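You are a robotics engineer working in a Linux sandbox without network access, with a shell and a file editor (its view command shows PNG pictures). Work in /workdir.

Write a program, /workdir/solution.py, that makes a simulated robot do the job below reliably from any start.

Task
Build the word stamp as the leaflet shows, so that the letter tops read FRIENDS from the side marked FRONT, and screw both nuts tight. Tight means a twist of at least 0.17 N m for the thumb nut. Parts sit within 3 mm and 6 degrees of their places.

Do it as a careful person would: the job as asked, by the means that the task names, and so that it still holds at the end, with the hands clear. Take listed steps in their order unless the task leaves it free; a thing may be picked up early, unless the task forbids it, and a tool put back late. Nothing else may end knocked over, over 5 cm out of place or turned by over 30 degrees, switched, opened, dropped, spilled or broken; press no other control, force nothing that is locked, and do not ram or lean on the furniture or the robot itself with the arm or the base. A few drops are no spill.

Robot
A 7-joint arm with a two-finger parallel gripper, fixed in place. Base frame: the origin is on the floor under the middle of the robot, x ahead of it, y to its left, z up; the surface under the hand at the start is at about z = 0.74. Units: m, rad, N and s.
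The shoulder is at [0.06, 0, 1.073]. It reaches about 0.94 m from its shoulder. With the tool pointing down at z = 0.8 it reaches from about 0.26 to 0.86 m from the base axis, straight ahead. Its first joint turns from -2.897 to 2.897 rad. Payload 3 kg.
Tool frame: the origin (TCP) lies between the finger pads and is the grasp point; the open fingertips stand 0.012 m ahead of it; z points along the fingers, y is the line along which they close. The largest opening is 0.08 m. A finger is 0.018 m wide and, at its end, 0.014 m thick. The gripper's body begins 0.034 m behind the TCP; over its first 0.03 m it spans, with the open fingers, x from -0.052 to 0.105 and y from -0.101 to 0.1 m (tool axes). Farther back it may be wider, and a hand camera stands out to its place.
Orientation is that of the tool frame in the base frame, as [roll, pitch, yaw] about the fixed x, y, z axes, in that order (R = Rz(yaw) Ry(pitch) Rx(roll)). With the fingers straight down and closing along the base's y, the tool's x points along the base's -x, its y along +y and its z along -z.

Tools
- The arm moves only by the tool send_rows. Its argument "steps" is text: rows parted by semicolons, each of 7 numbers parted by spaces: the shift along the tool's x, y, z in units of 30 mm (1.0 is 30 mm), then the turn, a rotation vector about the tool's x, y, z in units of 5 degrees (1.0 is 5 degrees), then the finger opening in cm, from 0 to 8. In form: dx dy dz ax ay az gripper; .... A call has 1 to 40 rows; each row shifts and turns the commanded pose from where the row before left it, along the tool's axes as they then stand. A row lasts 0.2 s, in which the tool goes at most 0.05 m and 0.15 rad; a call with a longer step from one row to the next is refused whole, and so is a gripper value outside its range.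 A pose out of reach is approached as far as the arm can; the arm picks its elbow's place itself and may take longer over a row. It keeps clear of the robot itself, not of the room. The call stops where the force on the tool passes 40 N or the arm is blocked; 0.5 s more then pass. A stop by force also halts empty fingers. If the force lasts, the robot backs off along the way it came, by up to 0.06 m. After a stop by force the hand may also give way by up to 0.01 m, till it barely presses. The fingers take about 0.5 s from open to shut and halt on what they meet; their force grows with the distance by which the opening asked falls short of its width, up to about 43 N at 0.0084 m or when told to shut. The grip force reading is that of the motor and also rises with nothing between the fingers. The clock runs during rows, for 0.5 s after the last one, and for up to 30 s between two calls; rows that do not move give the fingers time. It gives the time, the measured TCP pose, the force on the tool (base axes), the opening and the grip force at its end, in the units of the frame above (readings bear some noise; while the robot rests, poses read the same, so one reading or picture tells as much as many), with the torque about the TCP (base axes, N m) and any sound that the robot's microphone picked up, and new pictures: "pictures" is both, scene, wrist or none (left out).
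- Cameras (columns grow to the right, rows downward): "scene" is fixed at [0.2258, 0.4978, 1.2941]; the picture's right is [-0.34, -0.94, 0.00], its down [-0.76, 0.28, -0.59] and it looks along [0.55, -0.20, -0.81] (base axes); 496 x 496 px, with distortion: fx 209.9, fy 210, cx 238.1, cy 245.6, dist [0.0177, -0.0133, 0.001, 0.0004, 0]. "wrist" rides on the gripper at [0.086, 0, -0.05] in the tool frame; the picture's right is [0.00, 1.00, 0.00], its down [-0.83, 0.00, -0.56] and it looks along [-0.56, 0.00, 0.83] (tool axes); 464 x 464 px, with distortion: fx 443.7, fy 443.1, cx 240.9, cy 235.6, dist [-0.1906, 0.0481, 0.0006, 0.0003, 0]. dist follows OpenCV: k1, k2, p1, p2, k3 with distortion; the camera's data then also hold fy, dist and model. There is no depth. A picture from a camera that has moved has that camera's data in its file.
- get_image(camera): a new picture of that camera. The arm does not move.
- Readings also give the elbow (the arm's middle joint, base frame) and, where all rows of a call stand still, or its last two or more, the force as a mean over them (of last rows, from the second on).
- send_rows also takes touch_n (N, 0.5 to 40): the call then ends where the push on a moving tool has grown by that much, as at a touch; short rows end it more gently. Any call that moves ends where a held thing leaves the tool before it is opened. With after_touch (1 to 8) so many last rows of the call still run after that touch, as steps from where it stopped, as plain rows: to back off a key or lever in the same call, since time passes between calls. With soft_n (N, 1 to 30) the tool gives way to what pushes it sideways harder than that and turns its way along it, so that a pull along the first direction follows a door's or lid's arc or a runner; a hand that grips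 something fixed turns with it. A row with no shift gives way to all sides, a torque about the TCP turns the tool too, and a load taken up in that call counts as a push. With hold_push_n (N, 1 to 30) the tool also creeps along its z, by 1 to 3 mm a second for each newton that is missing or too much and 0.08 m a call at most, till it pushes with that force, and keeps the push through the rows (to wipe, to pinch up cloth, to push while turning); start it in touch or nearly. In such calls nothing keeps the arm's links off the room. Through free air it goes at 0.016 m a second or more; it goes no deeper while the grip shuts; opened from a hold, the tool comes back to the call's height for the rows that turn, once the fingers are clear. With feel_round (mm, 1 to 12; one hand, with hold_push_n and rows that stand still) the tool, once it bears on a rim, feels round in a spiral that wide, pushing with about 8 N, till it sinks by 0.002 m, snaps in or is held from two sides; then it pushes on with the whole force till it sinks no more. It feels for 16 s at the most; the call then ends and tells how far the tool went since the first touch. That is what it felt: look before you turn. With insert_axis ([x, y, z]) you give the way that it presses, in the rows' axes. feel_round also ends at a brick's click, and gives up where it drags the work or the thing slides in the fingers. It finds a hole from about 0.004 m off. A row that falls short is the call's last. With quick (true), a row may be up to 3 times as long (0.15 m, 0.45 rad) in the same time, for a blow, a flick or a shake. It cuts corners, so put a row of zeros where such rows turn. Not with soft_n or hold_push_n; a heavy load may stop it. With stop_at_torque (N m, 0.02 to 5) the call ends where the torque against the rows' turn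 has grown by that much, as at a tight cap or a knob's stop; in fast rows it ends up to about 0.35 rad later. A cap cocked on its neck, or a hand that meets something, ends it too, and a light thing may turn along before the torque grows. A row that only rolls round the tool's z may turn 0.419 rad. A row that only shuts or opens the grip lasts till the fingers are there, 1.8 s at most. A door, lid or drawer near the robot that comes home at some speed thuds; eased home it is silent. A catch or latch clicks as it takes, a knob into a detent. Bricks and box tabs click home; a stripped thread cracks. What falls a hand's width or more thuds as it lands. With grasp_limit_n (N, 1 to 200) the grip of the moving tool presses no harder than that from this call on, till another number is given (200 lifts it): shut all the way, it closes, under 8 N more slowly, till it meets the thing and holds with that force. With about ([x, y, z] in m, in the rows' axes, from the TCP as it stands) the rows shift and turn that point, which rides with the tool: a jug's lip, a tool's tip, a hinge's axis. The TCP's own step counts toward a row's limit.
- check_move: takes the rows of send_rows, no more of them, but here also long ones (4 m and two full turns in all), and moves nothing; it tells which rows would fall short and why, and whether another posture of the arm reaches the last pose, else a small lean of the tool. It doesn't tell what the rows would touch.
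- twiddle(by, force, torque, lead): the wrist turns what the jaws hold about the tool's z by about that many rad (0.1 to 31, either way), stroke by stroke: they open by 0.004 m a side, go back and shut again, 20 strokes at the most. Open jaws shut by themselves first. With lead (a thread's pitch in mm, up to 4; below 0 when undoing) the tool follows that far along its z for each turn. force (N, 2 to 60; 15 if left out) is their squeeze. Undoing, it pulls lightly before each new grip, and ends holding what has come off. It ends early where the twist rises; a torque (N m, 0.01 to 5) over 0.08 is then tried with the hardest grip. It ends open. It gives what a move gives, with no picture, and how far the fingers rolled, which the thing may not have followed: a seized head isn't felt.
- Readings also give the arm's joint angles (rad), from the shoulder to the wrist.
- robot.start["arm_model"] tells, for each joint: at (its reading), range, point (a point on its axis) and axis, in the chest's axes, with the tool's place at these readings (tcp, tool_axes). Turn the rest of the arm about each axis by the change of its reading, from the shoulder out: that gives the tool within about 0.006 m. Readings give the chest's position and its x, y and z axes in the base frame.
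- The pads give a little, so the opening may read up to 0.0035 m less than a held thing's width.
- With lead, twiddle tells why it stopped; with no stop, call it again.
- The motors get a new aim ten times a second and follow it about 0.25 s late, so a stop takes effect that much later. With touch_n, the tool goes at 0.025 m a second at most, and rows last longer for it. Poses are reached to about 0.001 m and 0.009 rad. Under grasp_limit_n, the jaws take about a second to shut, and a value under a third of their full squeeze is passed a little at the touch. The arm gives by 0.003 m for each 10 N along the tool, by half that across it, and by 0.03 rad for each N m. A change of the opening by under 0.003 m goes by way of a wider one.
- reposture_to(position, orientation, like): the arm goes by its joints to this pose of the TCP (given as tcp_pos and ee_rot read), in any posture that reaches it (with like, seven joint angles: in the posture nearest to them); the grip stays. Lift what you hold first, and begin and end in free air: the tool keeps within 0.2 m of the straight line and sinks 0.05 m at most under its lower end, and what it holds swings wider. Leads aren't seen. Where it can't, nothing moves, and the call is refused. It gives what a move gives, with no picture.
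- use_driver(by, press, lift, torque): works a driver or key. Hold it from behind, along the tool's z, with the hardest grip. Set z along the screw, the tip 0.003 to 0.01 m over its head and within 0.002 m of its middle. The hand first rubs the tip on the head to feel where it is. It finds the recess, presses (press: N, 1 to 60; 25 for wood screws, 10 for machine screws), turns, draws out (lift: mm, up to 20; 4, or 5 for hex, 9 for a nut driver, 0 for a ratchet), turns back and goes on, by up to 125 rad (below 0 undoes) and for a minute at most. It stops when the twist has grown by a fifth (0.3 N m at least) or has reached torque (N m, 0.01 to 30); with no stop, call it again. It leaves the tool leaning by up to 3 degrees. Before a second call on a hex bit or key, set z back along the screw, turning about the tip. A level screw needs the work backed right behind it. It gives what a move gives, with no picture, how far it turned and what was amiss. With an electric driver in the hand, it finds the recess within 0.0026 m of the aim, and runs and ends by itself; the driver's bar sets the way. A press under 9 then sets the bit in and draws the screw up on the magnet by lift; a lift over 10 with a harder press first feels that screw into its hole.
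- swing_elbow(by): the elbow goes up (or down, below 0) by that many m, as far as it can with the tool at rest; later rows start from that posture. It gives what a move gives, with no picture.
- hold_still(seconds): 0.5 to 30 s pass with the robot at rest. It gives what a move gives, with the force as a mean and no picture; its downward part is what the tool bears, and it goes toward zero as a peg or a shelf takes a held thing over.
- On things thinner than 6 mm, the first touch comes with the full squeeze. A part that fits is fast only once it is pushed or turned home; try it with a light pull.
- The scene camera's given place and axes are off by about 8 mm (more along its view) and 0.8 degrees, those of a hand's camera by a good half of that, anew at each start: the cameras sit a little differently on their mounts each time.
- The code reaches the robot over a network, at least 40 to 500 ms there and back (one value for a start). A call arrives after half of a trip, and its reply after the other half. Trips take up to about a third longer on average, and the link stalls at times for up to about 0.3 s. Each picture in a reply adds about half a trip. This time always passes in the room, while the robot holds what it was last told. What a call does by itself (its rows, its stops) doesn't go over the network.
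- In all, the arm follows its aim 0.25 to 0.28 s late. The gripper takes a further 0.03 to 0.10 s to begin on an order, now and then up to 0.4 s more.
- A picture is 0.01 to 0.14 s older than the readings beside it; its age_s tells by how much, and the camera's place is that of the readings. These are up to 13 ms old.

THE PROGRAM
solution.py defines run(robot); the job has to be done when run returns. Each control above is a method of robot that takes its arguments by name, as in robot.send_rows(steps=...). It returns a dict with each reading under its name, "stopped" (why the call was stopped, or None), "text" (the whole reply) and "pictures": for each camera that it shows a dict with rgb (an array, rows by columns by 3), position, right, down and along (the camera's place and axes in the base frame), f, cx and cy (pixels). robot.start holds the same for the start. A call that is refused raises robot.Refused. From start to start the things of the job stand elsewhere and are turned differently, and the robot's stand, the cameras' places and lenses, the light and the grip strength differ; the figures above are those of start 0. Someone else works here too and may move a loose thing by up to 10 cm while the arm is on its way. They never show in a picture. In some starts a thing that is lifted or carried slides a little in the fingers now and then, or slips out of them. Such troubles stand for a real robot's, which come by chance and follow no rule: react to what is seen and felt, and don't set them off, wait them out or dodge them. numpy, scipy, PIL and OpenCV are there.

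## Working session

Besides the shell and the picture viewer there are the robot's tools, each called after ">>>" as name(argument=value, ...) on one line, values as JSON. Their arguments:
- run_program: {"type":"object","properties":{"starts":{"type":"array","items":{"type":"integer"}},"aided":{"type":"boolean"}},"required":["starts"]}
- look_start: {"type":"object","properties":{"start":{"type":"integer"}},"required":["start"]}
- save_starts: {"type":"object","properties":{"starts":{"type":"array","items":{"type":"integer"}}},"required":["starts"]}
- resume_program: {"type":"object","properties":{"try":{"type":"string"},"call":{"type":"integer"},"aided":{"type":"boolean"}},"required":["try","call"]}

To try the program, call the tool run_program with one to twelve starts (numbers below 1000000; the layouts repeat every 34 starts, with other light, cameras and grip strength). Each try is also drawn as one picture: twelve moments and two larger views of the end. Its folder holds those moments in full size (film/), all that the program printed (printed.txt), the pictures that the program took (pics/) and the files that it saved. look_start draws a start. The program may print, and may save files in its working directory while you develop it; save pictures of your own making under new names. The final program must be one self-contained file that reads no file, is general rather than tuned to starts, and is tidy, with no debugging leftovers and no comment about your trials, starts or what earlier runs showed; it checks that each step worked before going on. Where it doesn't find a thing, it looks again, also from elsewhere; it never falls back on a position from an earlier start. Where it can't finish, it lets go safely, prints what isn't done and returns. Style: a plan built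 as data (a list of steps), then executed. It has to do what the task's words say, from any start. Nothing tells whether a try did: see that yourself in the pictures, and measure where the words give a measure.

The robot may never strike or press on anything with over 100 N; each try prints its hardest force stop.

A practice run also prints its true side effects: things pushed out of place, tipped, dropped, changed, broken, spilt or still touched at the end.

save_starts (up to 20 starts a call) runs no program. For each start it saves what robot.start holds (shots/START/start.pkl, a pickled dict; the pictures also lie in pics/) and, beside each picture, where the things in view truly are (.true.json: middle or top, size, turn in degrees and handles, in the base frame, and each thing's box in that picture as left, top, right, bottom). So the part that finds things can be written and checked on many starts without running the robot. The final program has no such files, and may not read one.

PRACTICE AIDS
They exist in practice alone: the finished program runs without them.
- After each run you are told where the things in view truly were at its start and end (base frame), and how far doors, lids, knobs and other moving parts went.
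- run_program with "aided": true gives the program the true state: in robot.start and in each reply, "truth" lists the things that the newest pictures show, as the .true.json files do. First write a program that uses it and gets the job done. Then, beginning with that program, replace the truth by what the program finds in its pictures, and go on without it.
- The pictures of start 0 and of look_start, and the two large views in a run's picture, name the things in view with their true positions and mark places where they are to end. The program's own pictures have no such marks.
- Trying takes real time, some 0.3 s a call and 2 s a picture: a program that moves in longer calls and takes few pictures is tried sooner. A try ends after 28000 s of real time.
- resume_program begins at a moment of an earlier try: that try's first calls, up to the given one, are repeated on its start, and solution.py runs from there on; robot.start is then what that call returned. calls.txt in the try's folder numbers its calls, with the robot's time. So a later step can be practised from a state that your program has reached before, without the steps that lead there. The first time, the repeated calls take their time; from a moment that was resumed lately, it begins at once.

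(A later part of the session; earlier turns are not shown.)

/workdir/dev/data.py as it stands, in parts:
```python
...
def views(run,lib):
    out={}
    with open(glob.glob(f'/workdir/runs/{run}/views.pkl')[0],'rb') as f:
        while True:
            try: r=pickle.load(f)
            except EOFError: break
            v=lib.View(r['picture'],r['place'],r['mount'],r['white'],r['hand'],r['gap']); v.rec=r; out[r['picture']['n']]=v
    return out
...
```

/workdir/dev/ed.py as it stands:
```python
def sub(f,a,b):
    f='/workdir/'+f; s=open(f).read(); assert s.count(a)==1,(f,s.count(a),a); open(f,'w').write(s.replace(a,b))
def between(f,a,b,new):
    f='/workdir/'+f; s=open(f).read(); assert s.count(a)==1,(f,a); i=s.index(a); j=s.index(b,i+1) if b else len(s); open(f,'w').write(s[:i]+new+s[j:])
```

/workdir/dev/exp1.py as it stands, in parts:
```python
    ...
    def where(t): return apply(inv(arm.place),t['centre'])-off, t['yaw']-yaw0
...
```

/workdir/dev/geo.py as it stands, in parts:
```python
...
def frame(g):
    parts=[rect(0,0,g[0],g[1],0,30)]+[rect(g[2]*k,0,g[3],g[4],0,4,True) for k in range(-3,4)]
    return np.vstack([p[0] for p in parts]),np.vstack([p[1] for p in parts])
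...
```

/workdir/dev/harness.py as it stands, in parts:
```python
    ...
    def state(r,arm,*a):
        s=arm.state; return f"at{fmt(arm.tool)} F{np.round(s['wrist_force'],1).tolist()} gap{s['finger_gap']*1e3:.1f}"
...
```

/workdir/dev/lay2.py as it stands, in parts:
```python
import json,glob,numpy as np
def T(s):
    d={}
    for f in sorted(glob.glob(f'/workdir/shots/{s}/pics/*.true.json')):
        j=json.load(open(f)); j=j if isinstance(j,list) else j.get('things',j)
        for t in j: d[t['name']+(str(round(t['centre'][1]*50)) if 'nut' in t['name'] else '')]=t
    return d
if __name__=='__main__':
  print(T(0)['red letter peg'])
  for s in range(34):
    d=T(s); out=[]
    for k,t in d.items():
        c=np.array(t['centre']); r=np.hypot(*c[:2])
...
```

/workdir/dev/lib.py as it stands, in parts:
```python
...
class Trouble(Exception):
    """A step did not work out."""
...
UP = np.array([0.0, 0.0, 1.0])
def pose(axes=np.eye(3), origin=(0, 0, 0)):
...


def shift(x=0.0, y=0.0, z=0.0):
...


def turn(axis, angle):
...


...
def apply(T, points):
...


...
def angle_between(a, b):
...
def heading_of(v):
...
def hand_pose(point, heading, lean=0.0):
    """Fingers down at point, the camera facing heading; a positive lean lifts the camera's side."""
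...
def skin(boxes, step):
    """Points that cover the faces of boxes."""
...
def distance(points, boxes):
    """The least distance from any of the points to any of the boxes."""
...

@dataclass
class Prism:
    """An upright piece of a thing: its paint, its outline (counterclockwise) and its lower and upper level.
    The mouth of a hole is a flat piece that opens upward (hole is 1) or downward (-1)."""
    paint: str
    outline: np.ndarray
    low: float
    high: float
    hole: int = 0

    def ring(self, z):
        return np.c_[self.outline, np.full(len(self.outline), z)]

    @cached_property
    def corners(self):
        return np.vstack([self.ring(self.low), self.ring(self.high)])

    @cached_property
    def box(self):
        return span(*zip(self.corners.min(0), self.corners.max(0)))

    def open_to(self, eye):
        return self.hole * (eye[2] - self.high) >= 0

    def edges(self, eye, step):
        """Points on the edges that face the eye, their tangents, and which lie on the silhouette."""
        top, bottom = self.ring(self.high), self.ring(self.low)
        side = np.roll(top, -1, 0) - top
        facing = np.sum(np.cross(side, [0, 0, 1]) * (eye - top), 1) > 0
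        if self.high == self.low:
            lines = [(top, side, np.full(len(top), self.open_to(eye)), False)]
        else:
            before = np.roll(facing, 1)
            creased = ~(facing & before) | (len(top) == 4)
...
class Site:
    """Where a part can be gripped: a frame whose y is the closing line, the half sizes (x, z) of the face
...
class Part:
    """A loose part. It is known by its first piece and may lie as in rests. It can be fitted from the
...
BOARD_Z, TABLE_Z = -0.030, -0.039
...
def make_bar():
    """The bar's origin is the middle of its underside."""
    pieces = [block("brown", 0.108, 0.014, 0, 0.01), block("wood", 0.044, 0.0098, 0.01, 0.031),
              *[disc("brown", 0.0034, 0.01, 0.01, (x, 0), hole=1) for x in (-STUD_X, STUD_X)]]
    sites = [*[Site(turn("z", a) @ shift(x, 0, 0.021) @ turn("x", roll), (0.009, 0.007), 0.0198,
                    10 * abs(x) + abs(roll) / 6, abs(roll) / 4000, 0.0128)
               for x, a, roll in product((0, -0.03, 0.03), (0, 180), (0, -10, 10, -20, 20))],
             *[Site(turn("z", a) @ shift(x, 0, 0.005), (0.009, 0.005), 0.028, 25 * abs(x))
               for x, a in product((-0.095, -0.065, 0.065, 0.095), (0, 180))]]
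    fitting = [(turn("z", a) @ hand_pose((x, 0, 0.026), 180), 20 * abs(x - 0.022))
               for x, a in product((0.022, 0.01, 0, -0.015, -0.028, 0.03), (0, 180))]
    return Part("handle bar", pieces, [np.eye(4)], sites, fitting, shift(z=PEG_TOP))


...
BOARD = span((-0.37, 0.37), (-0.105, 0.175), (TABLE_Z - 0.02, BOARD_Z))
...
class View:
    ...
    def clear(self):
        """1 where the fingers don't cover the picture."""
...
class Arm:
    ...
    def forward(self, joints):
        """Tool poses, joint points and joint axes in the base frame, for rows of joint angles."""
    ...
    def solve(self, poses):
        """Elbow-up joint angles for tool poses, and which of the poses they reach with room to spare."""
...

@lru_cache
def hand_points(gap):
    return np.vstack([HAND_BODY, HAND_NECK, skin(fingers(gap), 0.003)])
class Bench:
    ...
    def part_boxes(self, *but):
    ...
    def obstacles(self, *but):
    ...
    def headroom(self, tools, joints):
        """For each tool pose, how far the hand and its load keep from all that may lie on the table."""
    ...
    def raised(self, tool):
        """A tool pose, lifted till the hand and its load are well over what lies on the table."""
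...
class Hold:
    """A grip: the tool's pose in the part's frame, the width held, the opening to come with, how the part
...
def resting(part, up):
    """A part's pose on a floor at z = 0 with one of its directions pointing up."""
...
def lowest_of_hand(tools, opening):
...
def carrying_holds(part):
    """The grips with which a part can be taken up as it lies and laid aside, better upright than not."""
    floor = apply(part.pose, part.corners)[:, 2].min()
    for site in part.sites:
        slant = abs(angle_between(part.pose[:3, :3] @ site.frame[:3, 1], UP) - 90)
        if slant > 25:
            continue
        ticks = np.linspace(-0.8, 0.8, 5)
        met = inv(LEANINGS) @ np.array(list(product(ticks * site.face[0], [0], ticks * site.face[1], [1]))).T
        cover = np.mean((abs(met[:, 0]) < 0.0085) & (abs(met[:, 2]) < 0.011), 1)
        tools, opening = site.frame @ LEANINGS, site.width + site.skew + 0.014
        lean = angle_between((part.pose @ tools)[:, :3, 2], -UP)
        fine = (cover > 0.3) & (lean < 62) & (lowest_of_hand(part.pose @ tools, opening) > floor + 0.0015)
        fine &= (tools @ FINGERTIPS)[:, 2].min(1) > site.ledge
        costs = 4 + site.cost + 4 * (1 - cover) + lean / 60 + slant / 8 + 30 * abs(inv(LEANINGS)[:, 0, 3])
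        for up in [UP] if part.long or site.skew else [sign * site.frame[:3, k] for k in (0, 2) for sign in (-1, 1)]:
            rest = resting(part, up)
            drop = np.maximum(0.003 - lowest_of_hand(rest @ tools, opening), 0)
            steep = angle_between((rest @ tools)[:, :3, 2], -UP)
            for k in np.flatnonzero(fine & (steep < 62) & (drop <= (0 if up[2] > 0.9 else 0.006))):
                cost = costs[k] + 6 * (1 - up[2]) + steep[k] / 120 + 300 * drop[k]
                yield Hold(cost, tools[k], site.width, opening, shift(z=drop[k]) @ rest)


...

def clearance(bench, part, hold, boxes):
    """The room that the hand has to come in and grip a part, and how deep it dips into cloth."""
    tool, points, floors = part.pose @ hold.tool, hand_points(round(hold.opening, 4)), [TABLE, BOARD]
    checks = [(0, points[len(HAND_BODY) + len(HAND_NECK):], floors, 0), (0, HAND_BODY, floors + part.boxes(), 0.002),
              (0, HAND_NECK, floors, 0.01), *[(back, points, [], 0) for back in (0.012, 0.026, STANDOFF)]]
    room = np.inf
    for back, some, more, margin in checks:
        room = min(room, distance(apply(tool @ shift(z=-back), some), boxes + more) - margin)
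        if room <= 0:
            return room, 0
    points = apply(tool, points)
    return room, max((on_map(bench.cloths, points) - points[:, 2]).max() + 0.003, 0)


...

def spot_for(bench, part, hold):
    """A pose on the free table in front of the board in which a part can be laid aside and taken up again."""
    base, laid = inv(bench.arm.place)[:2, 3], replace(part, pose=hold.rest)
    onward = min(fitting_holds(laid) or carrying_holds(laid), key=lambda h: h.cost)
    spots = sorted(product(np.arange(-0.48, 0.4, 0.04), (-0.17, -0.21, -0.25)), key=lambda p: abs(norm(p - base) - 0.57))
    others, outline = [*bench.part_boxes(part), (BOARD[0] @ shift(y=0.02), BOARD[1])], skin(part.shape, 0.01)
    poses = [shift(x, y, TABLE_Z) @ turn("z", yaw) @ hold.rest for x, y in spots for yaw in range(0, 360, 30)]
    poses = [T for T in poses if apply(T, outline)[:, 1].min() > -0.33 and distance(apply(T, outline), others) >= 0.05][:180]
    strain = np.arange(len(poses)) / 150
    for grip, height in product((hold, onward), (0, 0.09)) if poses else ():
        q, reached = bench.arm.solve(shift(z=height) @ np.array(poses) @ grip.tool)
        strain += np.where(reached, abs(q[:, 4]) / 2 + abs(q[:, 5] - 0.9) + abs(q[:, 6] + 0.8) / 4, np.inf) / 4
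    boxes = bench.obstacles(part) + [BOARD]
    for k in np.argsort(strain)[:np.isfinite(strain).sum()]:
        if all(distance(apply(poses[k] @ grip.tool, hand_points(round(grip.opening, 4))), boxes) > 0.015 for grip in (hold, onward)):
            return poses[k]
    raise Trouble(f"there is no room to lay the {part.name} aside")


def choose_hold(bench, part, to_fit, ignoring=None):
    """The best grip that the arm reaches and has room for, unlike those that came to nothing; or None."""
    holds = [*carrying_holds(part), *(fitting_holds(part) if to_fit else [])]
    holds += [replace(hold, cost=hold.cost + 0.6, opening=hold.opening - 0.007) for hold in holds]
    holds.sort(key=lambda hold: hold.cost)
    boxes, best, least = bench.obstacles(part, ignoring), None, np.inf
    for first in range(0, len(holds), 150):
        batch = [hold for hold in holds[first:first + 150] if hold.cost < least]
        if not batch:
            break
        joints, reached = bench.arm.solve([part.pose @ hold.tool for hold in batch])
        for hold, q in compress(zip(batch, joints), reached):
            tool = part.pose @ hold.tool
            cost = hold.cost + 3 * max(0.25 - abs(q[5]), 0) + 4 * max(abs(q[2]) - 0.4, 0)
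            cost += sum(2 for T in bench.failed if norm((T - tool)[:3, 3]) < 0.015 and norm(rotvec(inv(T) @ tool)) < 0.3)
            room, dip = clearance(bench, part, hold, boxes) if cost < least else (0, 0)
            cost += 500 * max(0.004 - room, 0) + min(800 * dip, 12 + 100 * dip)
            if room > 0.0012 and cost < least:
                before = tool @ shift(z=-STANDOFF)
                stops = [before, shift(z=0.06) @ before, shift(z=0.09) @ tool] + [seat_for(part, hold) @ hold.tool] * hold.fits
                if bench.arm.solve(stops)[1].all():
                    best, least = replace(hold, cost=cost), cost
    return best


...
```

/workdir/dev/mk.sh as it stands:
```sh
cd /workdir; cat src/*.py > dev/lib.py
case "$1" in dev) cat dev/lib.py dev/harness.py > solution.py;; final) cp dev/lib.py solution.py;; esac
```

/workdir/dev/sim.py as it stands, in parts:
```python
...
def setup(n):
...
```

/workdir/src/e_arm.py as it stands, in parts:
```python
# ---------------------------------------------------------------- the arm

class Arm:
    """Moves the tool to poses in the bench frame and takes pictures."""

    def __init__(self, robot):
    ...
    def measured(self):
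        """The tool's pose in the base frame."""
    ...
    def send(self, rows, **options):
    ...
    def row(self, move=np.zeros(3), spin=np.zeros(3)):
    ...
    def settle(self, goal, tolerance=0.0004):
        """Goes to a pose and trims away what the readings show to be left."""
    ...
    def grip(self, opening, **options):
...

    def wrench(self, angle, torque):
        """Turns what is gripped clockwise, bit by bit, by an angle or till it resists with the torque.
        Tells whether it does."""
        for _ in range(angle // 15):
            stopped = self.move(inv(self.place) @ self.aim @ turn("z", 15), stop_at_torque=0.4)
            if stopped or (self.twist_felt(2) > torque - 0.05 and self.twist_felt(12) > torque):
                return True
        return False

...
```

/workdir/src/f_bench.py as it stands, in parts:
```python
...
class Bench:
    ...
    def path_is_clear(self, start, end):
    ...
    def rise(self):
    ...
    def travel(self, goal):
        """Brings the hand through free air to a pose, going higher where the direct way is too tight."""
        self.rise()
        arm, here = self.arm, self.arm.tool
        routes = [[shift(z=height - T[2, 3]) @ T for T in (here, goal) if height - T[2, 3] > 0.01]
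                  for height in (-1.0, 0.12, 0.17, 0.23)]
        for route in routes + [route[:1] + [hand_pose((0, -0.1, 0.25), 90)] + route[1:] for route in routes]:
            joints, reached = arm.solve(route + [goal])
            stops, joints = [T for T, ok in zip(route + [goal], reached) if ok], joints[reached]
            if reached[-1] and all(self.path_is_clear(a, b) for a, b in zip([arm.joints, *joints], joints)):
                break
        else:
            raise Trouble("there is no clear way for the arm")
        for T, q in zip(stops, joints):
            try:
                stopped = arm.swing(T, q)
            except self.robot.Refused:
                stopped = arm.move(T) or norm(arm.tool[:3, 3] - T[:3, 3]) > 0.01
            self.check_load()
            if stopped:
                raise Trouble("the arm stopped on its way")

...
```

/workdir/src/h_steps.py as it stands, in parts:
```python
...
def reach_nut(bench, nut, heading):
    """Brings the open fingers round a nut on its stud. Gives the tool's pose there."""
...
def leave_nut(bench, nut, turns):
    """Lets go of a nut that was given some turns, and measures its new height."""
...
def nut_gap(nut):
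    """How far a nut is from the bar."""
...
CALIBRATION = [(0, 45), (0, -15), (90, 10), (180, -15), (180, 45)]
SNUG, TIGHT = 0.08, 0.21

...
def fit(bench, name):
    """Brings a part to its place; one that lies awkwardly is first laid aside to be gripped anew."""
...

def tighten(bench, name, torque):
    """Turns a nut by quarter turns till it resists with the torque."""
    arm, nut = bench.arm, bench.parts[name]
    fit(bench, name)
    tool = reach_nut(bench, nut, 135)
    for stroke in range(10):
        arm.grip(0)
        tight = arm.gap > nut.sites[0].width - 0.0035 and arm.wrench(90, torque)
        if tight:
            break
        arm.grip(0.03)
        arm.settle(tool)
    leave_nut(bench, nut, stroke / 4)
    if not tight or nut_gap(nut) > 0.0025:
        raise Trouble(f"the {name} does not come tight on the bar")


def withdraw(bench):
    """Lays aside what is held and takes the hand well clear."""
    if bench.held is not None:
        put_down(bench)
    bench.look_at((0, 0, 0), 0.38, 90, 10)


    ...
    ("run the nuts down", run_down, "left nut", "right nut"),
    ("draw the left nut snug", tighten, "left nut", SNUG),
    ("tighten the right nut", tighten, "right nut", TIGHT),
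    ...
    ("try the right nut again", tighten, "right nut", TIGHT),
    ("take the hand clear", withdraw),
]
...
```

```bash
cd /workdir/dev; cat sim.py data.py ed.py; cat dry.py; cat t_rec.py show.py
```

```text
import sys,pickle,time; sys.path.insert(0,'/workdir/dev')
import lib
from lib import *
from lay2 import T as truth
np.set_printoptions(suppress=True,linewidth=200,precision=3)
L={v:k for k,v in WORD.items()}
class Mock:
    class Refused(Exception): pass
    def __init__(s,n): s.start=pickle.load(open(f'/workdir/shots/{n}/start.pkl','rb'))
def setup(n):
    r=Mock(n); b=Bench(r); D=truth(n)
    P,sc=find_board(View(r.start['pictures']['scene']),0.749)
    if 'letter frame' in D: P=shift(*D['letter frame']['centre'][:2],0.7786)@turn('z',D['letter frame']['yaw'])
    elif 'pink letter peg' in D:
        y=D['pink letter peg']['yaw']; P=shift(*D['pink letter peg']['centre'][:2],0.7786)@turn('z',y)@shift(0.2735,0.05)
    if n==33:
        D9=pickle.load(open('/workdir/runs/009_start33/log.pkl','rb')); P=D9['place'].copy(); P[2,3]=0.7786
    b.arm.place=P; y0=heading_of(P[:,0]); nuts=['left nut','right nut']
    b.leaflet=leaflet_box(0,0.2,0,0.22)
    for k,t in D.items():
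        c=k.split()[0]; p=apply(inv(P),t['centre']); R=turn('z',t.get('yaw',0)-y0)
        if c in L and 'peg' in k:
            part=b.parts['peg '+L[c]]; h=t['foot_top_z'][1]-t['foot_top_z'][0]
            rest=np.eye(4) if t['tilt']<10 else turn('x',180) if t['tilt']>170 else turn('y',t['tilt']) if h<0.02 else turn('x',t['tilt'])
            part.pose=shift(*p)@R@rest@shift(z=PEG_LENGTH/2)
        elif c=='handle': part=b.parts['handle bar']; part.pose=shift(*p)@R@shift(z=-0.016)
        elif c=='thumb' and nuts: part=b.parts[nuts.pop(0)]; part.pose=shift(*p)@shift(z=0.0075)
        elif 'peg' in k: b.spares.append(span((p[0]-.009,p[0]+.009),(p[1]-.012,p[1]+.012),(BOARD_Z,0.007))); continue
        else: continue
        part.pose=shift(z=floor_under(p)-apply(part.pose,part.corners)[:,2].min())@part.pose
    return b
import sys,pickle,time,glob; sys.path.insert(0,'/workdir/dev')
import numpy as np, cv2
np.set_printoptions(suppress=True,linewidth=200)
def load(s,lib):
    D=pickle.load(open(glob.glob(f'/workdir/runs/008_start{s}/log.pkl')[0],'rb'))
    w=lib.white_point([lib.View(p) for n,p,t in D['log'] if n=='survey']); D['white']=w
    D['views']=[(n,lib.View(p,D['place'],D['mount'],w,t,0.08)) for n,p,t in D['log']]
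    return D
STARTS=(8,10,38,45,49,51,52,56)
def draw(lib,v,pieces,T,half=0.035,size=230,text='',centre=None):
    c=v.project(lib.apply(T,pieces[0].box[0][:3,3]) if centre is None else centre); r=half*v.scale(T[:3,3]); k=size/2/r
    M=np.array([[k,0,size/2-k*c[0]],[0,k,size/2-k*c[1]]])
    im=cv2.warpAffine(np.clip(v.rgb[...,::-1],0,255).astype(np.uint8),M,(size,size),flags=cv2.INTER_CUBIC)
    for piece,pts,px,ac,rim in lib.visible_edges(v,pieces,T,[]):
        for p in px: cv2.circle(im,tuple((M@[*p,1]).round().astype(int).tolist()),1,(255,255,0),-1)
    cv2.putText(im,text,(2,12),0,0.4,(0,255,255),1)
    return im
def sheet(ims,cols,out='/workdir/dev/a.png'):
    ims=list(ims)
    while len(ims)%cols: ims.append(ims[0]*0)
    cv2.imwrite(out,np.vstack([np.hstack(ims[i:i+cols]) for i in range(0,len(ims),cols)]))
def views(run,lib):
    out={}
    with open(glob.glob(f'/workdir/runs/{run}/views.pkl')[0],'rb') as f:
        while True:
            try: r=pickle.load(f)
            except EOFError: break
            v=lib.View(r['picture'],r['place'],r['mount'],r['white'],r['hand'],r['gap']); v.rec=r; out[r['picture']['n']]=v
    return out
def bgr(v,text=None,size=None):
    im=np.ascontiguousarray(v.picture['rgb'][...,::-1]).astype(np.uint8)
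    cv2.putText(im,str(v.picture.get('n')) if text is None else text,(4,18),0,0.6,(0,255,255),2)
    return im if size is None else cv2.resize(im,(size,size),interpolation=cv2.INTER_AREA)
def sub(f,a,b):
    f='/workdir/'+f; s=open(f).read(); assert s.count(a)==1,(f,s.count(a),a); open(f,'w').write(s.replace(a,b))
def between(f,a,b,new):
    f='/workdir/'+f; s=open(f).read(); assert s.count(a)==1,(f,a); i=s.index(a); j=s.index(b,i+1) if b else len(s); open(f,'w').write(s[:i]+new+s[j:])
from sim import *
import copy, builtins
class Fake:
    class Refused(Exception): pass
    def __init__(s,n,shake=0):
        s.w=setup(n); s.start=s.w.robot.start; s.kin=s.w.arm; s.P=s.w.arm.place; s.T=s.kin.measured(); s.q=s.kin.joints; s.gap=0.08; s.held=None; s.t=0; s.n=n; s.picks=[]
        rng=np.random.default_rng(n+1000*shake)
        for i,p in enumerate(s.w.parts.values()):
            if p.pose is None: p.pose=shift(0.2+0.07*(i%2),-0.04 if not p.letter else -0.16-0.05*i,0)@resting(p,UP); p.pose=shift(z=floor_under(p.pose[:3,3]))@p.pose
        if shake:
            for p in s.w.parts.values():
                if rng.random()<0.4:
                    for _ in range(50):
                        T=shift(*(p.pose[:2,3]+rng.uniform(-0.07,0.07,2)))@turn('z',rng.uniform(0,360) if not p.long else heading_of(p.pose[:,0])+rng.uniform(-30,30))@p.rests[rng.integers(len(p.rests))]
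                        T=shift(z=floor_under(T[:3,3])-apply(T,p.corners)[:,2].min())@T
                        if distance(skin(placed(T,p.shape),0.005),swollen(s.w.obstacles(p),0.0)+[(B@shift(z=0.01),h+[0,0,0.01]) for B,h in FIXTURES])>0.006 and norm(apply(s.P,T[:3,3])[:2])<0.9: p.pose=T; break
    def reply(s,pic=False):
        C=s.T@CAMERA; r=dict(tcp_pos=s.T[:3,3].tolist(),ee_rot=Rotation.from_matrix(s.T[:3,:3]).as_euler('xyz'),finger_gap=s.gap,stopped=None,time_s=s.t,moment=[0,0,0.25]); r['joint angles']=s.q
        if s.held: s.held.pose=inv(s.P)@s.T@s.grasp
        r['pictures']={'wrist':dict(s.start['pictures']['wrist'],position=C[:3,3],right=C[:3,0],down=C[:3,1],along=C[:3,2]),'scene':s.start['pictures']['scene']}
        return r
    def get_image(s,camera): return s.reply()
    def reposture_to(s,position,orientation,like):
        s.T=pose(Rotation.from_euler('xyz',orientation).as_matrix(),position); s.q=np.array(like); s.t+=3; return s.reply()
    def twiddle(s,by,lead,torque):
        tool=inv(s.P)@s.T; nut=min(s.w.parts.values(),key=lambda p:norm((p.pose-tool)[:3,3])); d=min(by/2/np.pi*0.001,nut_gap(nut)+0.0005); nut.pose=shift(z=-d)@nut.pose
        s.t+=by*4; r=s.reply(); r['stopped']='rose to the torque' if nut_gap(nut)<-0.00049 else None; return r
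    def send_rows(s,steps,**k):
        for row in steps.split(';'):
            v=np.array(row.split(),float); s.T=s.T@twist([*v[:3]*0.03,*np.radians(v[3:6]*5)]); s.t+=0.2
        s.t+=0.8; tool=inv(s.P)@s.T
        if 'stop_at_torque' in k: return dict(s.reply(),stopped='torque')
        if v[6]==0 and s.held is None and B.parts['right nut'].fitted: s.gap=0.021; return s.reply()
        if abs(v[:6]).max()>0:
            q,ok=s.kin.solve([tool]); s.q=q[0]
            if not ok[0]: print('  unreachable row',tool[:3,3],q[0])
            r=distance(apply(tool,hand_points(round(s.gap,3))),[*FIXTURES,TABLE,BOARD,*s.w.spares]+[b for p in s.w.parts.values() if p.pose is not None and p is not s.held for b in p.boxes()])
            if r<=0: print('  touch at',tool[:3,3],'gap',round(s.gap,3),'holding',s.held and s.held.name)
        if v[6]==0 and s.held is None:
            p=min(s.w.parts.values(),key=lambda p:distance(tool[None,:3,3],p.boxes())); s.held=p; s.grasp=inv(tool)@p.pose
            s.gap=B.parts[p.name].pose is None and HOLD[0].width; s.picks.append(p.name[-1] if p.letter else p.name[0])
        elif v[6]>0:
            if s.held:
                p=s.held; s.held=None; p.pose=tool@s.grasp
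                if norm((p.pose-p.seat)[:3,3])<0.004: p.pose[2,3]=p.seat[2,3]
                else: p.pose=shift(z=floor_under(p.pose[:3,3])-apply(p.pose,p.corners)[:,2].min())@p.pose
            s.gap=v[6]/100
        return s.reply()
HOLD=[None]
def dry(n,shake=0):
    global B
    R=Fake(n,shake); W=R.w.parts
    lib.find_board=lambda v,z:(R.P,0.4); lib.white_point=lambda v:np.ones(3); lib.fit_board=lambda *a:(np.eye(4),0.9); lib.calibrate=lambda v,p,m,s:(p,m,0.9)
    lib.find_leaflet=lambda v:R.w.leaflet; lib.find_cloths=lambda v:R.w.cloths; lib.find_spares=lambda v:R.w.spares
    lib.sightings=lambda p,v,t:[W[p.name].pose]; lib.recognise=lambda v,p,r,b:(W[p.name].pose,0.9); lib.follow=lambda v,p,b:W[p.name].pose
    lib.agreement=lambda *a:np.ones(2); lib.shows=lambda *a:True
    lib.refine=lambda v,pieces,T,*a,**k:(next(W[p.name].pose for p in B.parts.values() if p.pieces is pieces),0.9)
    init=Bench.__init__; pu=lib.pick_up
    def i2(b,r):
        global B
        init(b,r); B=b
    def pu2(b,p,h): HOLD[0]=h; return pu(b,p,h)
    Bench.__init__=i2; lib.pick_up=pu2; t0=time.time()
    lib.print=lambda m: None if m.startswith('The stamp') else print('  ',m)
    try: lib.run(R)
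    finally: Bench.__init__=init; lib.pick_up=pu
    print(n,shake,''.join(R.picks),f'sim {R.t:.0f}s cpu {time.time()-t0:.0f}s',flush=True)
if __name__=='__main__':
    for a in sys.argv[1:]: dry(*map(int,a.split(':')))
# re-run the logged recognise / follow calls
import sys,re; sys.path.insert(0,'/workdir/dev')
import lib,data,numpy as np
from lib import *
what=sys.argv[1]; out=[]
for run in sys.argv[2:]:
    V=data.views(run,lib); parts={p.name:p for p in [*map(make_peg,WORD),make_bar(),make_nut('left nut',-STUD_X),make_nut('right nut',STUD_X)]}
    for l in open(f'/workdir/runs/{run}/log.txt'):
        l=re.sub(' +',' ',l)
        m=re.search(r'< recognise \((.*?)\) (.*?) \[(\S+) (\S+) (\S+) h(\S+) t(\S+)\] = (.*)',l) or re.search(r'< follow (v\d+) (.*?) = ()()()()()(.*)',l)
        if not m or not re.search(what,m[2]): continue
        views=[V[int(x[1:])] for x in m[1].split()]; part=parts[m[2]]; r=views[-1].rec
        bl=[FRAME.box,*[s.box for s in STUDS]]+[b for k,(T,f) in r['parts'].items() if T is not None and k!=part.name for b in placed(T,parts[k].shape)]
        if m[3]:
            rough=shift(*[float(m[k])/1e3 for k in (3,4,5)])@turn('z',float(m[6]))@turn('x',float(m[7])); T,s=recognise(views,part,rough,bl) or (None,0)
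        else: part.pose=r['parts'][part.name][0]; T,s=follow(views[0],part,bl),0
        key='handle bar' if part.long else part.pieces[0].paint+' letter peg' if part.letter else 'thumb nut'
        old='None' not in m[8][:6]
        if T is None:
            if old: print(run,m[1],m[2],'LOST',m[8][:80])
            out.append((bool(m[3]),np.nan,0,old)); continue
        c=apply(T,(0,0,-0.0184) if part.letter else (0,0,0.016) if part.long else (0,0,-0.0075))
        ts=[t for v in views for t in v.rec['truth'] if t['name']==key]
        e,t=min([(norm(apply(inv(r['place']),t['centre'])-c)*1e3,t) for t in ts],key=lambda x:x[0],default=(99,{}))
        if e>2.6 or abs(t.get('tilt',0)-angle_between(T[:3,2],UP))>8: print(run,m[1],m[2],'ERR',round(e,1),'share',round(s,2),'tilt',angle_between(T[:3,2],UP).round(),t.get('tilt'))
        out.append((bool(m[3]),e,s,old))
out=np.array(out,float)
for k in (1,0):
    o=out[out[:,0]==k]; ok=np.isfinite(o[:,1]); print('recognise' if k else 'follow',len(o),'found',ok.sum(),'before',o[:,3].sum(),'err',np.percentile(o[ok,1],[50,90,100]).round(1),'share',np.percentile(o[ok,2],[0,5,20,50]).round(2))
import sys; sys.path.insert(0,'/workdir/dev')
import lib,data
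ims=[]
for a in sys.argv[2:]:
    run,ns=a.split(':'); V=data.views(run,lib); ims+=[data.bgr(V[int(n)]) for n in ns.split(',')]
data.sheet(ims,int(sys.argv[1]))
```

```bash
cd /workdir/dev; cat > t_dead.py <<'EOF'
from sim import *
import data
V=data.views('015_start154',lib); v=V[90]; r=v.rec
b=setup(154%34); b.arm.place=r['place']
for n,(T,f) in r['parts'].items(): b.parts[n].pose,b.parts[n].fitted=T,f
part=b.parts['peg S']; b.held=part; b.hold=Hold(0,r['hold'],0.0238,0.038,resting(part,UP))
tool=inv(r['place'])@r['hand']; b.arm.state=dict(b.arm.state); b.arm.state['finger_gap']=0.0235
here=b.raised(shift(z=0.02)@tool); q,ok=b.arm.solve([here]); print(q,ok)
spot=spot_for(b,part,b.hold); goal=b.raised(spot@b.hold.tool); print(spot[:3,3],goal)
for h in (0,0.09): print(b.arm.solve([shift(z=h)@spot@b.hold.tool]))
print(b.arm.solve([goal]))
for h in (0.12,0.17,0.23): print(h,b.arm.solve([shift(z=h-T[2,3])@T for T in (here,goal)]))
qg=b.arm.solve([goal])[0][0]
path=np.linspace(q[0],qg,12); print(np.round(list(b.headroom(inv(b.arm.place)@b.arm.forward(path)[0],path)),3))
EOF
OMP_NUM_THREADS=1 python3 t_dead.py; ls ../shots | tr '\n' ' '
```

```text
[[-0.035  0.559 -0.805  2.215 -0.173  0.672  1.977]] [ True]
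[ 0.2   -0.25  -0.002] [[ 0.25  -0.866  0.433  0.195]
 [-0.433 -0.5   -0.75  -0.241]
 [ 0.866  0.    -0.5    0.074]
 [ 0.     0.     0.     1.   ]]
(array([[-0.487,  0.779, -0.177,  1.899, -0.875,  1.201, -0.513]]), array([ True]))
(array([[-0.529,  0.567, -0.122,  1.98 , -0.898,  1.313, -0.588]]), array([ True]))
(array([[-0.527,  0.58 , -0.125,  1.976, -0.898,  1.305, -0.582]]), array([ True]))
0.12 (array([[ 0.053,  0.433, -0.905,  2.217, -0.24 ,  0.787,  1.976],
       [-0.543,  0.481, -0.101,  1.998, -0.9  ,  1.365, -0.631]]), array([False,  True]))
0.17 (array([[ 0.156,  0.33 , -1.013,  2.199, -0.295,  0.899,  1.973],
       [-0.557,  0.385, -0.078,  2.005, -0.898,  1.431, -0.692]]), array([False,  True]))
0.23 (array([[ 0.334,  0.226, -1.189,  2.151, -0.348,  1.041,  1.961],
       [-0.567,  0.285, -0.057,  1.992, -0.895,  1.514, -0.771]]), array([False,  True]))
[0.023 0.014 0.006 0.    0.    0.    0.    0.    0.    0.001 0.013 0.023]
0 1 10 11 12 13 14 15 16 17 18 19 2 20 21 22 23 24 25 26 27 28 29 3 30 31 32 33 4 5 6 7 8 9 
```

```bash
cd /workdir; for r in 011_start0 013_start105 013_start130 015_start149 015_start152 015_start154 015_start160; do echo "== $r"; sed -e 's/  */ /g' runs/$r/log.txt | awk '/< grip 0 /{g=$1; gp=$6" "$7" "$8} /left the tool/{s=$1; sub(/.*at\[/,"",$0); sp=$1" "$2" "$3} /! .*slipped/{f=$3} /PRINT.*slipped/{printf "%s %s grip@%s +%.1fs in %s at[%s] ",$(NF-6),$(NF-5),gp,$1-g,f,sp; w=1} w&&/< recognise/&&!/= None/{print $(NF-4),$(NF-3),$(NF-2),$NF; w=0}'; done
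```

```text
== 011_start0
peg F grip@None at[105.8 -140.1 +4.5s in pick_up at[104.1 -139.7 77.7] T<103.2 -139.9 -20.7 t0>
== 013_start105
peg I grip@None at[65.6 -65.5 +8.1s in put_down at[-319.5 -173.3 76.8] T<-138.1 -44.2 -15.8 t90>
peg E grip@None at[-420.9 129.9 +21.4s in put_down at[-320.2 -167.8 5.8] T<-321.7 -124.4 -26.8 t90>
peg E grip@None at[-321.8 -122.1 +7.9s in put_down at[-320.2 -167.8 5.8] T<-338.8 -190.8 -26.8 t90>
== 013_start130
peg I grip@None at[-429.6 19.6 +11.1s in insert at[-48.7 9.9 117.2] T<-139.9 61.6 -19.0 t73>
right nut grip@None at[285.6 -23.6 +4.0s in pick_up at[-48.7 9.9 117.2] T<287.1 -19.0 -23.0 t0>
right nut grip@None at[286.2 -21.0 +8.7s in put_down at[173.3 -103.0 64.7] T<235.5 -19.8 -23.0 t180>
== 015_start149
peg S grip@None at[-161.6 115.3 +8.6s in insert at[59.9 1.0 104.6] T<7.7 39.2 -3.5 t0>
== 015_start152
peg I grip@None at[-112.0 -94.9 +6.7s in insert at[-95.2 -72.7 82.1] T<-109.3 -92.1 -11.8 t0>
left nut grip@None at[199.1 -37.6 +7.9s in insert at[-89.4 1.2 120.8] T<202.4 -29.4 -19.8 t90>
left nut grip@None at[-441.4 -173.8 +4.9s in pick_up at[-440.9 -174.1 62.4] T<-428.0 -189.6 -28.8 t90>
left nut grip@None at[-440.3 -165.8 +13.4s in put_down at[-444.2 -170.2 -6.7] T<-448.8 -143.8 -28.8 t90>
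left nut grip@None at[-441.0 -165.6 +13.6s in put_down at[-444.2 -170.2 -6.7] T<-449.4 -170.0 -28.8 t90>
left nut grip@None at[-444.2 -170.2 +4.9s in pick_up at[-444.4 -171.1 60.8] == 015_start154
peg D grip@None at[-241.4 159.4 +9.0s in insert at[21.7 20.0 101.8] T<-32.7 69.2 -11.8 t0>
== 015_start160
peg D grip@None at[-120.9 -95.7 +6.5s in insert at[-121.4 -95.1 77.3] T<-118.9 -93.7 -11.8 t0>
right nut grip@None at[273.9 -19.5 +7.4s in insert at[102.6 0.2 97.1] T<246.4 -10.9 -22.8 t0>
```

```bash
cd /workdir/dev; cp -r ../src src_015; python3 - <<'EOF'
from ed import *
between('src/e_arm.py','    def wrench(self','\0' and None,'''    def wrench(self, start, angle, torque=None):
        """Grips a nut at a pose and turns it clockwise by an angle: gently, till it resists with the torque,
        or, given none, as far as the fingers take it along. Tells whether the torque was reached."""
        self.grip(0.03)
        self.settle(start)
        self.grip(0, grasp_limit_n=WRENCH_GRIP)
        count, options = (6, {}) if torque is None else (16, {"stop_at_torque": max(torque - self.twist_felt(), 0.02)})
        stopped = self.send([self.row(spin=np.radians(angle / count) * UP)] * count, **options)
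        self.aim = self.measured()
        return "torque" in (stopped or "")

    def twist_felt(self):
        """The torque (N m) that the resting hand bears about the vertical, as a mean of readings."""
        readings = []
        for _ in range(3):
            self.send([self.row()])
            readings.append(self.state["moment"][2])
        return np.mean(readings)


''')
sub('src/e_arm.py','''# ---------------------------------------------------------------- the arm
''','''# ---------------------------------------------------------------- the arm

WRENCH_GRIP = 30  # N; at this squeeze the fingers slip on a nut before its thread is at risk

''')
between('src/h_steps.py','def tighten(bench','def withdraw','''def screw(bench, name, torque, further):
    """Turns a nut by quarter turns till it resists with the torque, and then by a further angle, or back."""
    arm, nut = bench.arm, bench.parts[name]
    fit(bench, name)
    tool = reach_nut(bench, nut, 135)
    for strokes in range(12):
        if reached := arm.wrench(tool, 90, torque):
            arm.wrench(tool @ turn("z", max(-further, 0)), further)
            break
    leave_nut(bench, nut, (strokes + further / 90) / 4)
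    if not reached or nut_gap(nut) > 0.0025:
        raise Trouble(f"the {name} does not come tight on the bar")


''')
between('src/h_steps.py','    ("draw the left nut snug"','    ("take the hand clear"','''    ("set the left nut just clear of the bar", screw, "left nut", SNUG, -90),
    ("tighten the right nut", screw, "right nut", TIGHT, 90),
    ("tighten the left nut", screw, "left nut", TIGHT, 90),
    ("try the right nut again", screw, "right nut", TIGHT, 90),
''')
sub('src/h_steps.py','SNUG, TIGHT = 0.08, 0.21','SNUG, TIGHT = 0.09, 0.18')
between('src/f_bench.py','''        for route in routes + [route[:1]''','''        for T, q in zip(stops, joints):''','''        for route in routes + [route[:1] + [hand_pose((0, -0.1, 0.25), 90)] + route[1:] for route in routes]:
            joints, reached = arm.solve(route + [goal])
            if reached[-1] and all(self.path_is_clear(a, b) for a, b in zip([arm.joints, *joints], joints)):
                break
        else:
            raise Trouble("there is no clear way for the arm")
        stops = [*(inv(arm.place) @ arm.forward(joints)[0])[:-1], goal]
''')
EOF
sh mk.sh; tail -30 ../src/e_arm.py | head -12; cat > t_travel.py <<'EOF'
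from sim import *
rng=np.random.default_rng(int(sys.argv[1])); bad=tot=0
for n in rng.permutation(34)[:int(sys.argv[2])]:
    b=setup(n); part=b.parts['peg F']; arm=b.arm; arm.state=dict(arm.state); log=[]
    def swing(T,q): arm.state['joint angles']=q; G=arm.place@T; arm.state['tcp_pos']=G[:3,3]; arm.state['ee_rot']=Rotation.from_matrix(G[:3,:3]).as_euler('xyz'); log.append(T)
    arm.swing=swing; b.rise=lambda:None; arm.state['finger_gap']=0.024
    Ts=[b.raised(hand_pose((rng.uniform(-.5,.4),rng.uniform(-.3,.2),-0.02),rng.uniform(0,360),rng.uniform(-30,60))) for _ in range(60)]
    q,ok=arm.solve(Ts); Ts=[(T,x) for T,x,o in zip(Ts,q,ok) if o and next(b.headroom([T],[x]))>0.01]
    for (A,qa),(B,qb) in zip(Ts,Ts[1:]):
        swing(A,qa); log.clear(); tot+=1
        try: b.travel(B)
        except Trouble: bad+=1; print(n,A[:3,3],qa,B[:3,3],qb)
print(bad,tot)
EOF
(OMP_NUM_THREADS=1 timeout 500 python3 t_travel.py 1 12 & OMP_NUM_THREADS=1 timeout 500 python3 t_travel.py 2 12; wait)
```

```text
    def feel(self, reach):
        """Presses down lightly and feels round till the held thing sinks into its place."""
        self.send([self.row()] * 10, hold_push_n=6, feel_round=reach * 1000)
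        self.aim = self.measured()

    def twiddle(self, turns):
        """Runs a nut down its thread with a light grip."""
        self.state = self.robot.twiddle(by=2 * np.pi * turns, lead=THREAD_PITCH * 1000, torque=0.08)
        self.aim, self.opening = self.measured(), min(self.gap, 0.08)

    def wrench(self, start, angle, torque=None):
        """Grips a nut at a pose and turns it clockwise by an angle: gently, till it resists with the torque,
30 [ 0.303 -0.179  0.058] [ 0.05   0.718  0.009  1.612  0.034  0.93  -2.889] [ 0.294 -0.188  0.064] [ 1.066  1.08  -0.857  2.137  0.552 -0.357 -2.47 ]
30 [ 0.294 -0.188  0.064] [ 1.066  1.08  -0.857  2.137  0.552 -0.357 -2.47 ] [ 0.157 -0.023  0.072] [ 0.47   0.894 -0.063  1.265 -0.244  1.144 -0.957]
23 [-0.206 -0.107  0.058] [-0.106  0.22   0.044  2.49   0.306  0.496  1.017] [ 0.088 -0.138  0.06 ] [ 0.282  0.629 -0.656  2.546  0.586 -0.429 -2.741]
23 [ 0.088 -0.138  0.06 ] [ 0.282  0.629 -0.656  2.546  0.586 -0.429 -2.741] [-0.027  0.163  0.059] [-0.508  0.82   0.248  1.599 -0.065  0.42  -3.548]
4 544
0 542
```

```bash
cd /workdir/dev; python3 - <<'EOF'
from ed import *
between('src/f_bench.py','''    def travel(self, goal):''','''            try:
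                stopped = arm.swing''','''    def routes(self, goal):
        """Postures by way of which the arm may get to a pose: none, then ever higher ones."""
        arm = self.arm
        (end,), (reached,) = arm.solve([goal])
        for height in (-1.0, 0.12, 0.17, 0.23) if reached else ():
            lifted = [shift(z=height - T[2, 3]) @ T for T in (arm.tool, goal) if height - T[2, 3] > 0.01]
            yield arm.solve(lifted + [goal])[0]
        for lift in (0.2, 0.35, 0.5) if reached else ():
            yield np.array([arm.joints, end, end]) - np.outer([lift, lift, 0], np.eye(7)[1])

    def travel(self, goal):
        """Brings the hand through free air to a pose."""
        self.rise()
        arm = self.arm
        for joints in self.routes(goal):
            if all(self.path_is_clear(a, b) for a, b in zip([arm.joints, *joints], joints)):
                break
        else:
            raise Trouble("there is no clear way for the arm")
        for T, q in zip([*inv(arm.place) @ arm.forward(joints)[0][:-1], goal], joints):
''')
EOF
sh mk.sh; sed -i 's/def swing(T,q): /def swing(T,q): kinds.append(0); /; s/^rng=np/kinds=[]; rng=np/' t_travel.py; (OMP_NUM_THREADS=1 timeout 550 python3 t_travel.py 1 20 & OMP_NUM_THREADS=1 timeout 550 python3 t_travel.py 2 20; wait); sed -n '/def routes/,/def creep/p' ../src/f_bench.py
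```

```text
    def routes(self, goal):
        """Postures by way of which the arm may get to a pose: none, then ever higher ones."""
        arm = self.arm
        (end,), (reached,) = arm.solve([goal])
        for height in (-1.0, 0.12, 0.17, 0.23) if reached else ():
            lifted = [shift(z=height - T[2, 3]) @ T for T in (arm.tool, goal) if height - T[2, 3] > 0.01]
            yield arm.solve(lifted + [goal])[0]
        for lift in (0.2, 0.35, 0.5) if reached else ():
            yield np.array([arm.joints, end, end]) - np.outer([lift, lift, 0], np.eye(7)[1])

    def travel(self, goal):
        """Brings the hand through free air to a pose."""
        self.rise()
        arm = self.arm
        for joints in self.routes(goal):
            if all(self.path_is_clear(a, b) for a, b in zip([arm.joints, *joints], joints)):
                break
        else:
            raise Trouble("there is no clear way for the arm")
        for T, q in zip([*inv(arm.place) @ arm.forward(joints)[0][:-1], goal], joints):
            try:
                stopped = arm.swing(T, q)
            except self.robot.Refused:
                stopped = arm.move(T) or norm(arm.tool[:3, 3] - T[:3, 3]) > 0.01
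            self.check_load()
            if stopped:
                raise Trouble("the arm stopped on its way")

    def creep(self, goal, step=0.005):
```

```bash
cd /workdir/dev; mkdir -p tt; cp lib.py sim.py lay2.py t_travel.py tt/; sed -i "s#'/workdir/dev'#'/workdir/dev/tt'#" tt/sim.py; (cd tt; OMP_NUM_THREADS=1 nohup python3 -u t_travel.py 1 14 > out1.txt 2>&1 &) ; python3 - <<'EOF'
from ed import *
between('src/g_hold.py','@dataclass\nclass Hold','@lru_cache\ndef hand_hull','''@dataclass
class Hold:
    """A grip: the tool's pose in the part's frame, the width held, the opening to come with, the part's pose
    over the table when it is laid aside from it and once it has settled, and whether it can be fitted from it."""
    cost: float
    tool: np.ndarray
    width: float
    opening: float
    release: np.ndarray
    rest: np.ndarray
    fits: bool = False


def resting(part, T):
    """A part's pose, moved up or down onto a floor at z = 0."""
    return shift(z=-apply(T, part.corners)[:, 2].min()) @ T


def landings(part, site):
    """The ways to lay a part aside from a site: how it is turned when it is let go, how it then comes to
    rest, and how far it may fall. The hand can't always right a part, but it can start it tipping."""
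    if part.long:
        rolls = [(0, 0, 0.0), (58, 0, 0.004), (100, 100, 0.0), (150, 100, 0.004)]
        return [(turn("x", s * a), turn("x", s * b), fall) for a, b, fall in rolls for s in ((-1, 1) if a else (1,))]
    if site.skew:
        return [(np.eye(4), np.eye(4), 0.0)]
    turns = [turn("y", a) @ inv(pose(site.frame[:3, :3])) for a in (0, 90, 180, 270)]
    if part.letter:
        return [(T, T, 0.0 if T[2, 2] > 0.9 else 0.006) for T in turns]
    return [(turn("y", tilt) @ T, T, 0.006 if T[2, 2] > 0.9 else 0.01) for T in turns for tilt in (-15, 0, 15)]


''')
between('src/g_hold.py','        for up in [UP] if part.long','def clearance','''        for release, rest, fall in landings(part, site):
            tipping = angle_between(release[2, :3], rest[2, :3])
            release, rest = resting(part, release), resting(part, rest)
            drop = np.maximum(0.003 - lowest_of_hand(release @ tools, opening), 0)
            steep = angle_between((release @ tools)[:, :3, 2], -UP)
            for k in np.flatnonzero(fine & (steep < 62) & (drop <= fall)):
                cost = costs[k] + 6 * (1 - rest[2, 2]) + steep[k] / 120 + 300 * drop[k] + tipping / 30
                yield Hold(cost, tools[k], site.width, opening, shift(z=drop[k]) @ release, rest)


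def fitting_holds(part):
    """The grips from which a part can be fitted; there are none unless it stands upright."""
    width, standing = part.sites[0].width, resting(part, np.eye(4))
    upright = angle_between(part.pose[:3, 2], UP) < 15
    return [Hold(cost, tool, width, width + 0.014, standing, standing, True) for tool, cost in part.fitting if upright]


''')
between('src/g_hold.py','def spot_for','def choose_hold','''def spot_for(bench, part, hold):
    """A place on the free table in front of the board where a part can be laid aside and taken up again."""
    base, laid = inv(bench.arm.place)[:2, 3], replace(part, pose=hold.rest)
    onward = min(fitting_holds(laid) or carrying_holds(laid), key=lambda h: h.cost)
    grips = [(hold.release @ hold.tool, hold.opening), (hold.rest @ onward.tool, onward.opening)]
    points = sorted(product(np.arange(-0.48, 0.4, 0.04), (-0.17, -0.21, -0.25)), key=lambda p: abs(norm(p - base) - 0.57))
    others, outline = [*bench.part_boxes(part), (BOARD[0] @ shift(y=0.02), BOARD[1])], skin(laid.boxes(), 0.01)
    spots = [shift(x, y, TABLE_Z) @ turn("z", yaw) for x, y in points for yaw in range(0, 360, 30)]
    spots = [T for T in spots if apply(T, outline)[:, 1].min() > -0.33 and distance(apply(T, outline), others) >= 0.05][:180]
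    strain = np.arange(len(spots)) / 150
    for (tool, _), height in product(grips, (0, 0.09)) if spots else ():
        q, reached = bench.arm.solve(shift(z=height) @ np.array(spots) @ tool)
        strain += np.where(reached, abs(q[:, 4]) / 2 + abs(q[:, 5] - 0.9) + abs(q[:, 6] + 0.8) / 4, np.inf) / 4
    boxes = bench.obstacles(part) + [BOARD]
    for k in np.argsort(strain)[:np.isfinite(strain).sum()]:
        if all(distance(apply(spots[k] @ tool, hand_points(round(opening, 4))), boxes) > 0.015 for tool, opening in grips):
            return spots[k]
    raise Trouble(f"there is no room to lay the {part.name} aside")


''')
sub('src/b_kit.py','''               for x, a in product((-0.095, -0.065, 0.065, 0.095), (0, 180))]]''','''               for x, a in product((-0.095, -0.065, 0.065, 0.095), (0, 180))],
             *[Site(turn("z", a) @ shift(x, y, 0.005) @ turn("x", 90), (0.009, 0.007), 0.01, 25 * abs(x))
               for x, y, a in product((-0.075, -0.057, 0.057, 0.075), (-0.007, 0.007), (0, 180))]]''')
sub('src/b_kit.py','return Part("handle bar", pieces, [np.eye(4)], sites','return Part("handle bar", pieces, [turn("x", roll) for roll in (0, 100, -100, 180)], sites')
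EOF
sh mk.sh; sed -i 's/resting(p,UP)/resting(p,np.eye(4))/' dry.py; cat > t_flip.py <<'EOF'
from sim import *
b=setup(int(sys.argv[1]) if len(sys.argv)>1 else 0)
def show(part,R,name):
    part.pose=shift(0.1,-0.22,TABLE_Z)@turn('z',20)@resting(part,R); t0=time.time()
    H=list(carrying_holds(part)); t1=time.time()
    best={}
    for h in H:
        k=(round(angle_between(h.release[:3,2],UP)),round(angle_between(h.rest[:3,2],UP)))
        if k not in best or h.cost<best[k].cost: best[k]=h
    print(name,len(H),f'{t1-t0:.1f}s')
    for k,h in sorted(best.items(),key=lambda x:x[1].cost)[:7]:
        A,B=part.pose@h.tool,h.release@h.tool; m=apply(inv(h.tool),part.middle)*1e3
        print('   ',k,f'cost {h.cost:.1f} lean {angle_between(A[:3,2],-UP)*np.sign(A[2,0]+1e-9):.0f} -> {angle_between(B[:3,2],-UP)*np.sign(B[2,0]+1e-9):.0f} drop {apply(h.release,part.corners)[:,2].min()*1e3:.1f} middle in tool {m.round(1)}')
    h=choose_hold(b,part,True); print('  chosen',h and (round(h.cost,1),round(angle_between(h.release[:3,2],UP)),round(angle_between(h.rest[:3,2],UP))),f'{time.time()-t1:.1f}s')
    if h and not h.fits: S=spot_for(b,part,h); print('  spot',S[:3,3],heading_of(S[:,0]))
    part.pose=None
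for a in (180,90,53): show(b.parts['left nut'],turn('x',a),f'nut {a}')
for a in (101,-101,180): show(b.parts['handle bar'],turn('x',a),f'bar {a}')
for R in (turn('x',180),turn('x',90),turn('y',90),turn('x',73)): show(b.parts['peg F'],R,'peg')
EOF
OMP_NUM_THREADS=1 python3 t_flip.py
```

```text
nut 180 4584 1.1s
    (105, 90) cost 14.0 lean -30 -> 45 drop 0.5 middle in tool [ 4. -0. 12.]
    (180, 180) cost 17.8 lean 5 -> 5 drop 1.4 middle in tool [-4. -0.  9.]
    (165, 180) cost 18.0 lean -5 -> -20 drop 0.0 middle in tool [ 4. -0.  9.]
  chosen (np.float64(14.5), 105, 90) 3.9s
  spot [-0.48  -0.21  -0.039] 29.999999999999996
nut 90 1342 0.2s
    (15, 0) cost 6.1 lean -25 -> 50 drop 0.5 middle in tool [ 0. -0.  9.]
    (90, 90) cost 10.0 lean 0 -> 0 drop 0.0 middle in tool [0. 0. 6.]
    (105, 90) cost 10.6 lean 0 -> 15 drop 0.0 middle in tool [0. 0. 6.]
    (75, 90) cost 10.6 lean 0 -> -15 drop 0.0 middle in tool [0. 0. 6.]
    (165, 180) cost 18.6 lean -25 -> 50 drop 1.1 middle in tool [-4.  0.  9.]
  chosen (np.float64(7.5), 15, 0) 1.2s
  spot [-0.4   -0.17  -0.039] -149.99999999999997
nut 53 2062 0.3s
    (0, 0) cost 4.9 lean -13 -> 40 drop 0.8 middle in tool [-4. -0.  6.]
    (15, 0) cost 5.0 lean -23 -> 15 drop 0.0 middle in tool [ 0. -0.  6.]
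    (90, 90) cost 10.5 lean -27 -> 10 drop 0.0 middle in tool [0. 0. 6.]
    (75, 90) cost 10.7 lean -2 -> 20 drop 0.0 middle in tool [-0.  0.  6.]
    (105, 90) cost 11.2 lean 32 -> -20 drop 0.0 middle in tool [-0. -0.  6.]
  chosen (np.float64(5.2), 15, 0) 1.4s
  spot [-0.4   -0.17  -0.039] -149.99999999999997
bar 101 2640 0.4s
    (58, 0) cost 11.3 lean 11 -> 32 drop 1.8 middle in tool [57.  0. 16.]
    (100, 100) cost 14.1 lean 11 -> 10 drop 0.0 middle in tool [57. -0. 10.]
  chosen (np.float64(11.7), 58, 0) 1.4s
  spot [-0.48  -0.25  -0.039] 0.0
bar -101 2640 0.3s
    (58, 0) cost 11.3 lean 11 -> 32 drop 1.8 middle in tool [-57.   0.  16.]
    (100, 100) cost 14.1 lean 11 -> 10 drop 0.0 middle in tool [57. -0. 10.]
  chosen (np.float64(11.3), 58, 0) 1.4s
  spot [-0.48  -0.21  -0.039] -59.99999999999999
bar 180 2940 0.9s
    (150, 100) cost 14.6 lean 0 -> 30 drop 0.0 middle in tool [65.  0.  6.]
  chosen (np.float64(14.6), 150, 100) 1.7s
  spot [-0.48  -0.21  -0.039] 150.0
peg 522 0.2s
    (90, 90) cost 15.2 lean -30 -> 60 drop 5.0 middle in tool [-4.  0. 12.]
    (180, 180) cost 16.9 lean 0 -> 0 drop 0.2 middle in tool [0. 0. 6.]
  chosen (np.float64(17.0), 90, 90) 0.5s
  spot [ 0.2   -0.21  -0.039] 180.0
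peg 941 0.1s
    (0, 0) cost 6.3 lean -30 -> 60 drop 0.0 middle in tool [-0.  0.  6.]
    (90, 90) cost 10.8 lean 0 -> 0 drop 0.0 middle in tool [0. 0. 6.]
  chosen (np.float64(7.9), 0, 0) 1.1s
  spot [-0.4   -0.17  -0.039] -149.99999999999997
peg 565 0.1s
    (0, 0) cost 6.6 lean -30 -> 60 drop 0.0 middle in tool [-0.  0.  9.]
    (90, 90) cost 10.9 lean 0 -> 0 drop 0.3 middle in tool [0. 0. 6.]
  chosen (np.float64(7.4), 0, 0) 0.6s
  spot [-0.4   -0.17  -0.039] -149.99999999999997
peg 608 0.1s
    (0, 0) cost 5.4 lean -18 -> 55 drop 0.0 middle in tool [-0.  0.  3.]
    (90, 90) cost 11.1 lean -17 -> 0 drop 0.0 middle in tool [0. 0. 6.]
  chosen (np.float64(6.3), 0, 0) 0.6s
  spot [-0.4   -0.17  -0.039] -149.99999999999997
```

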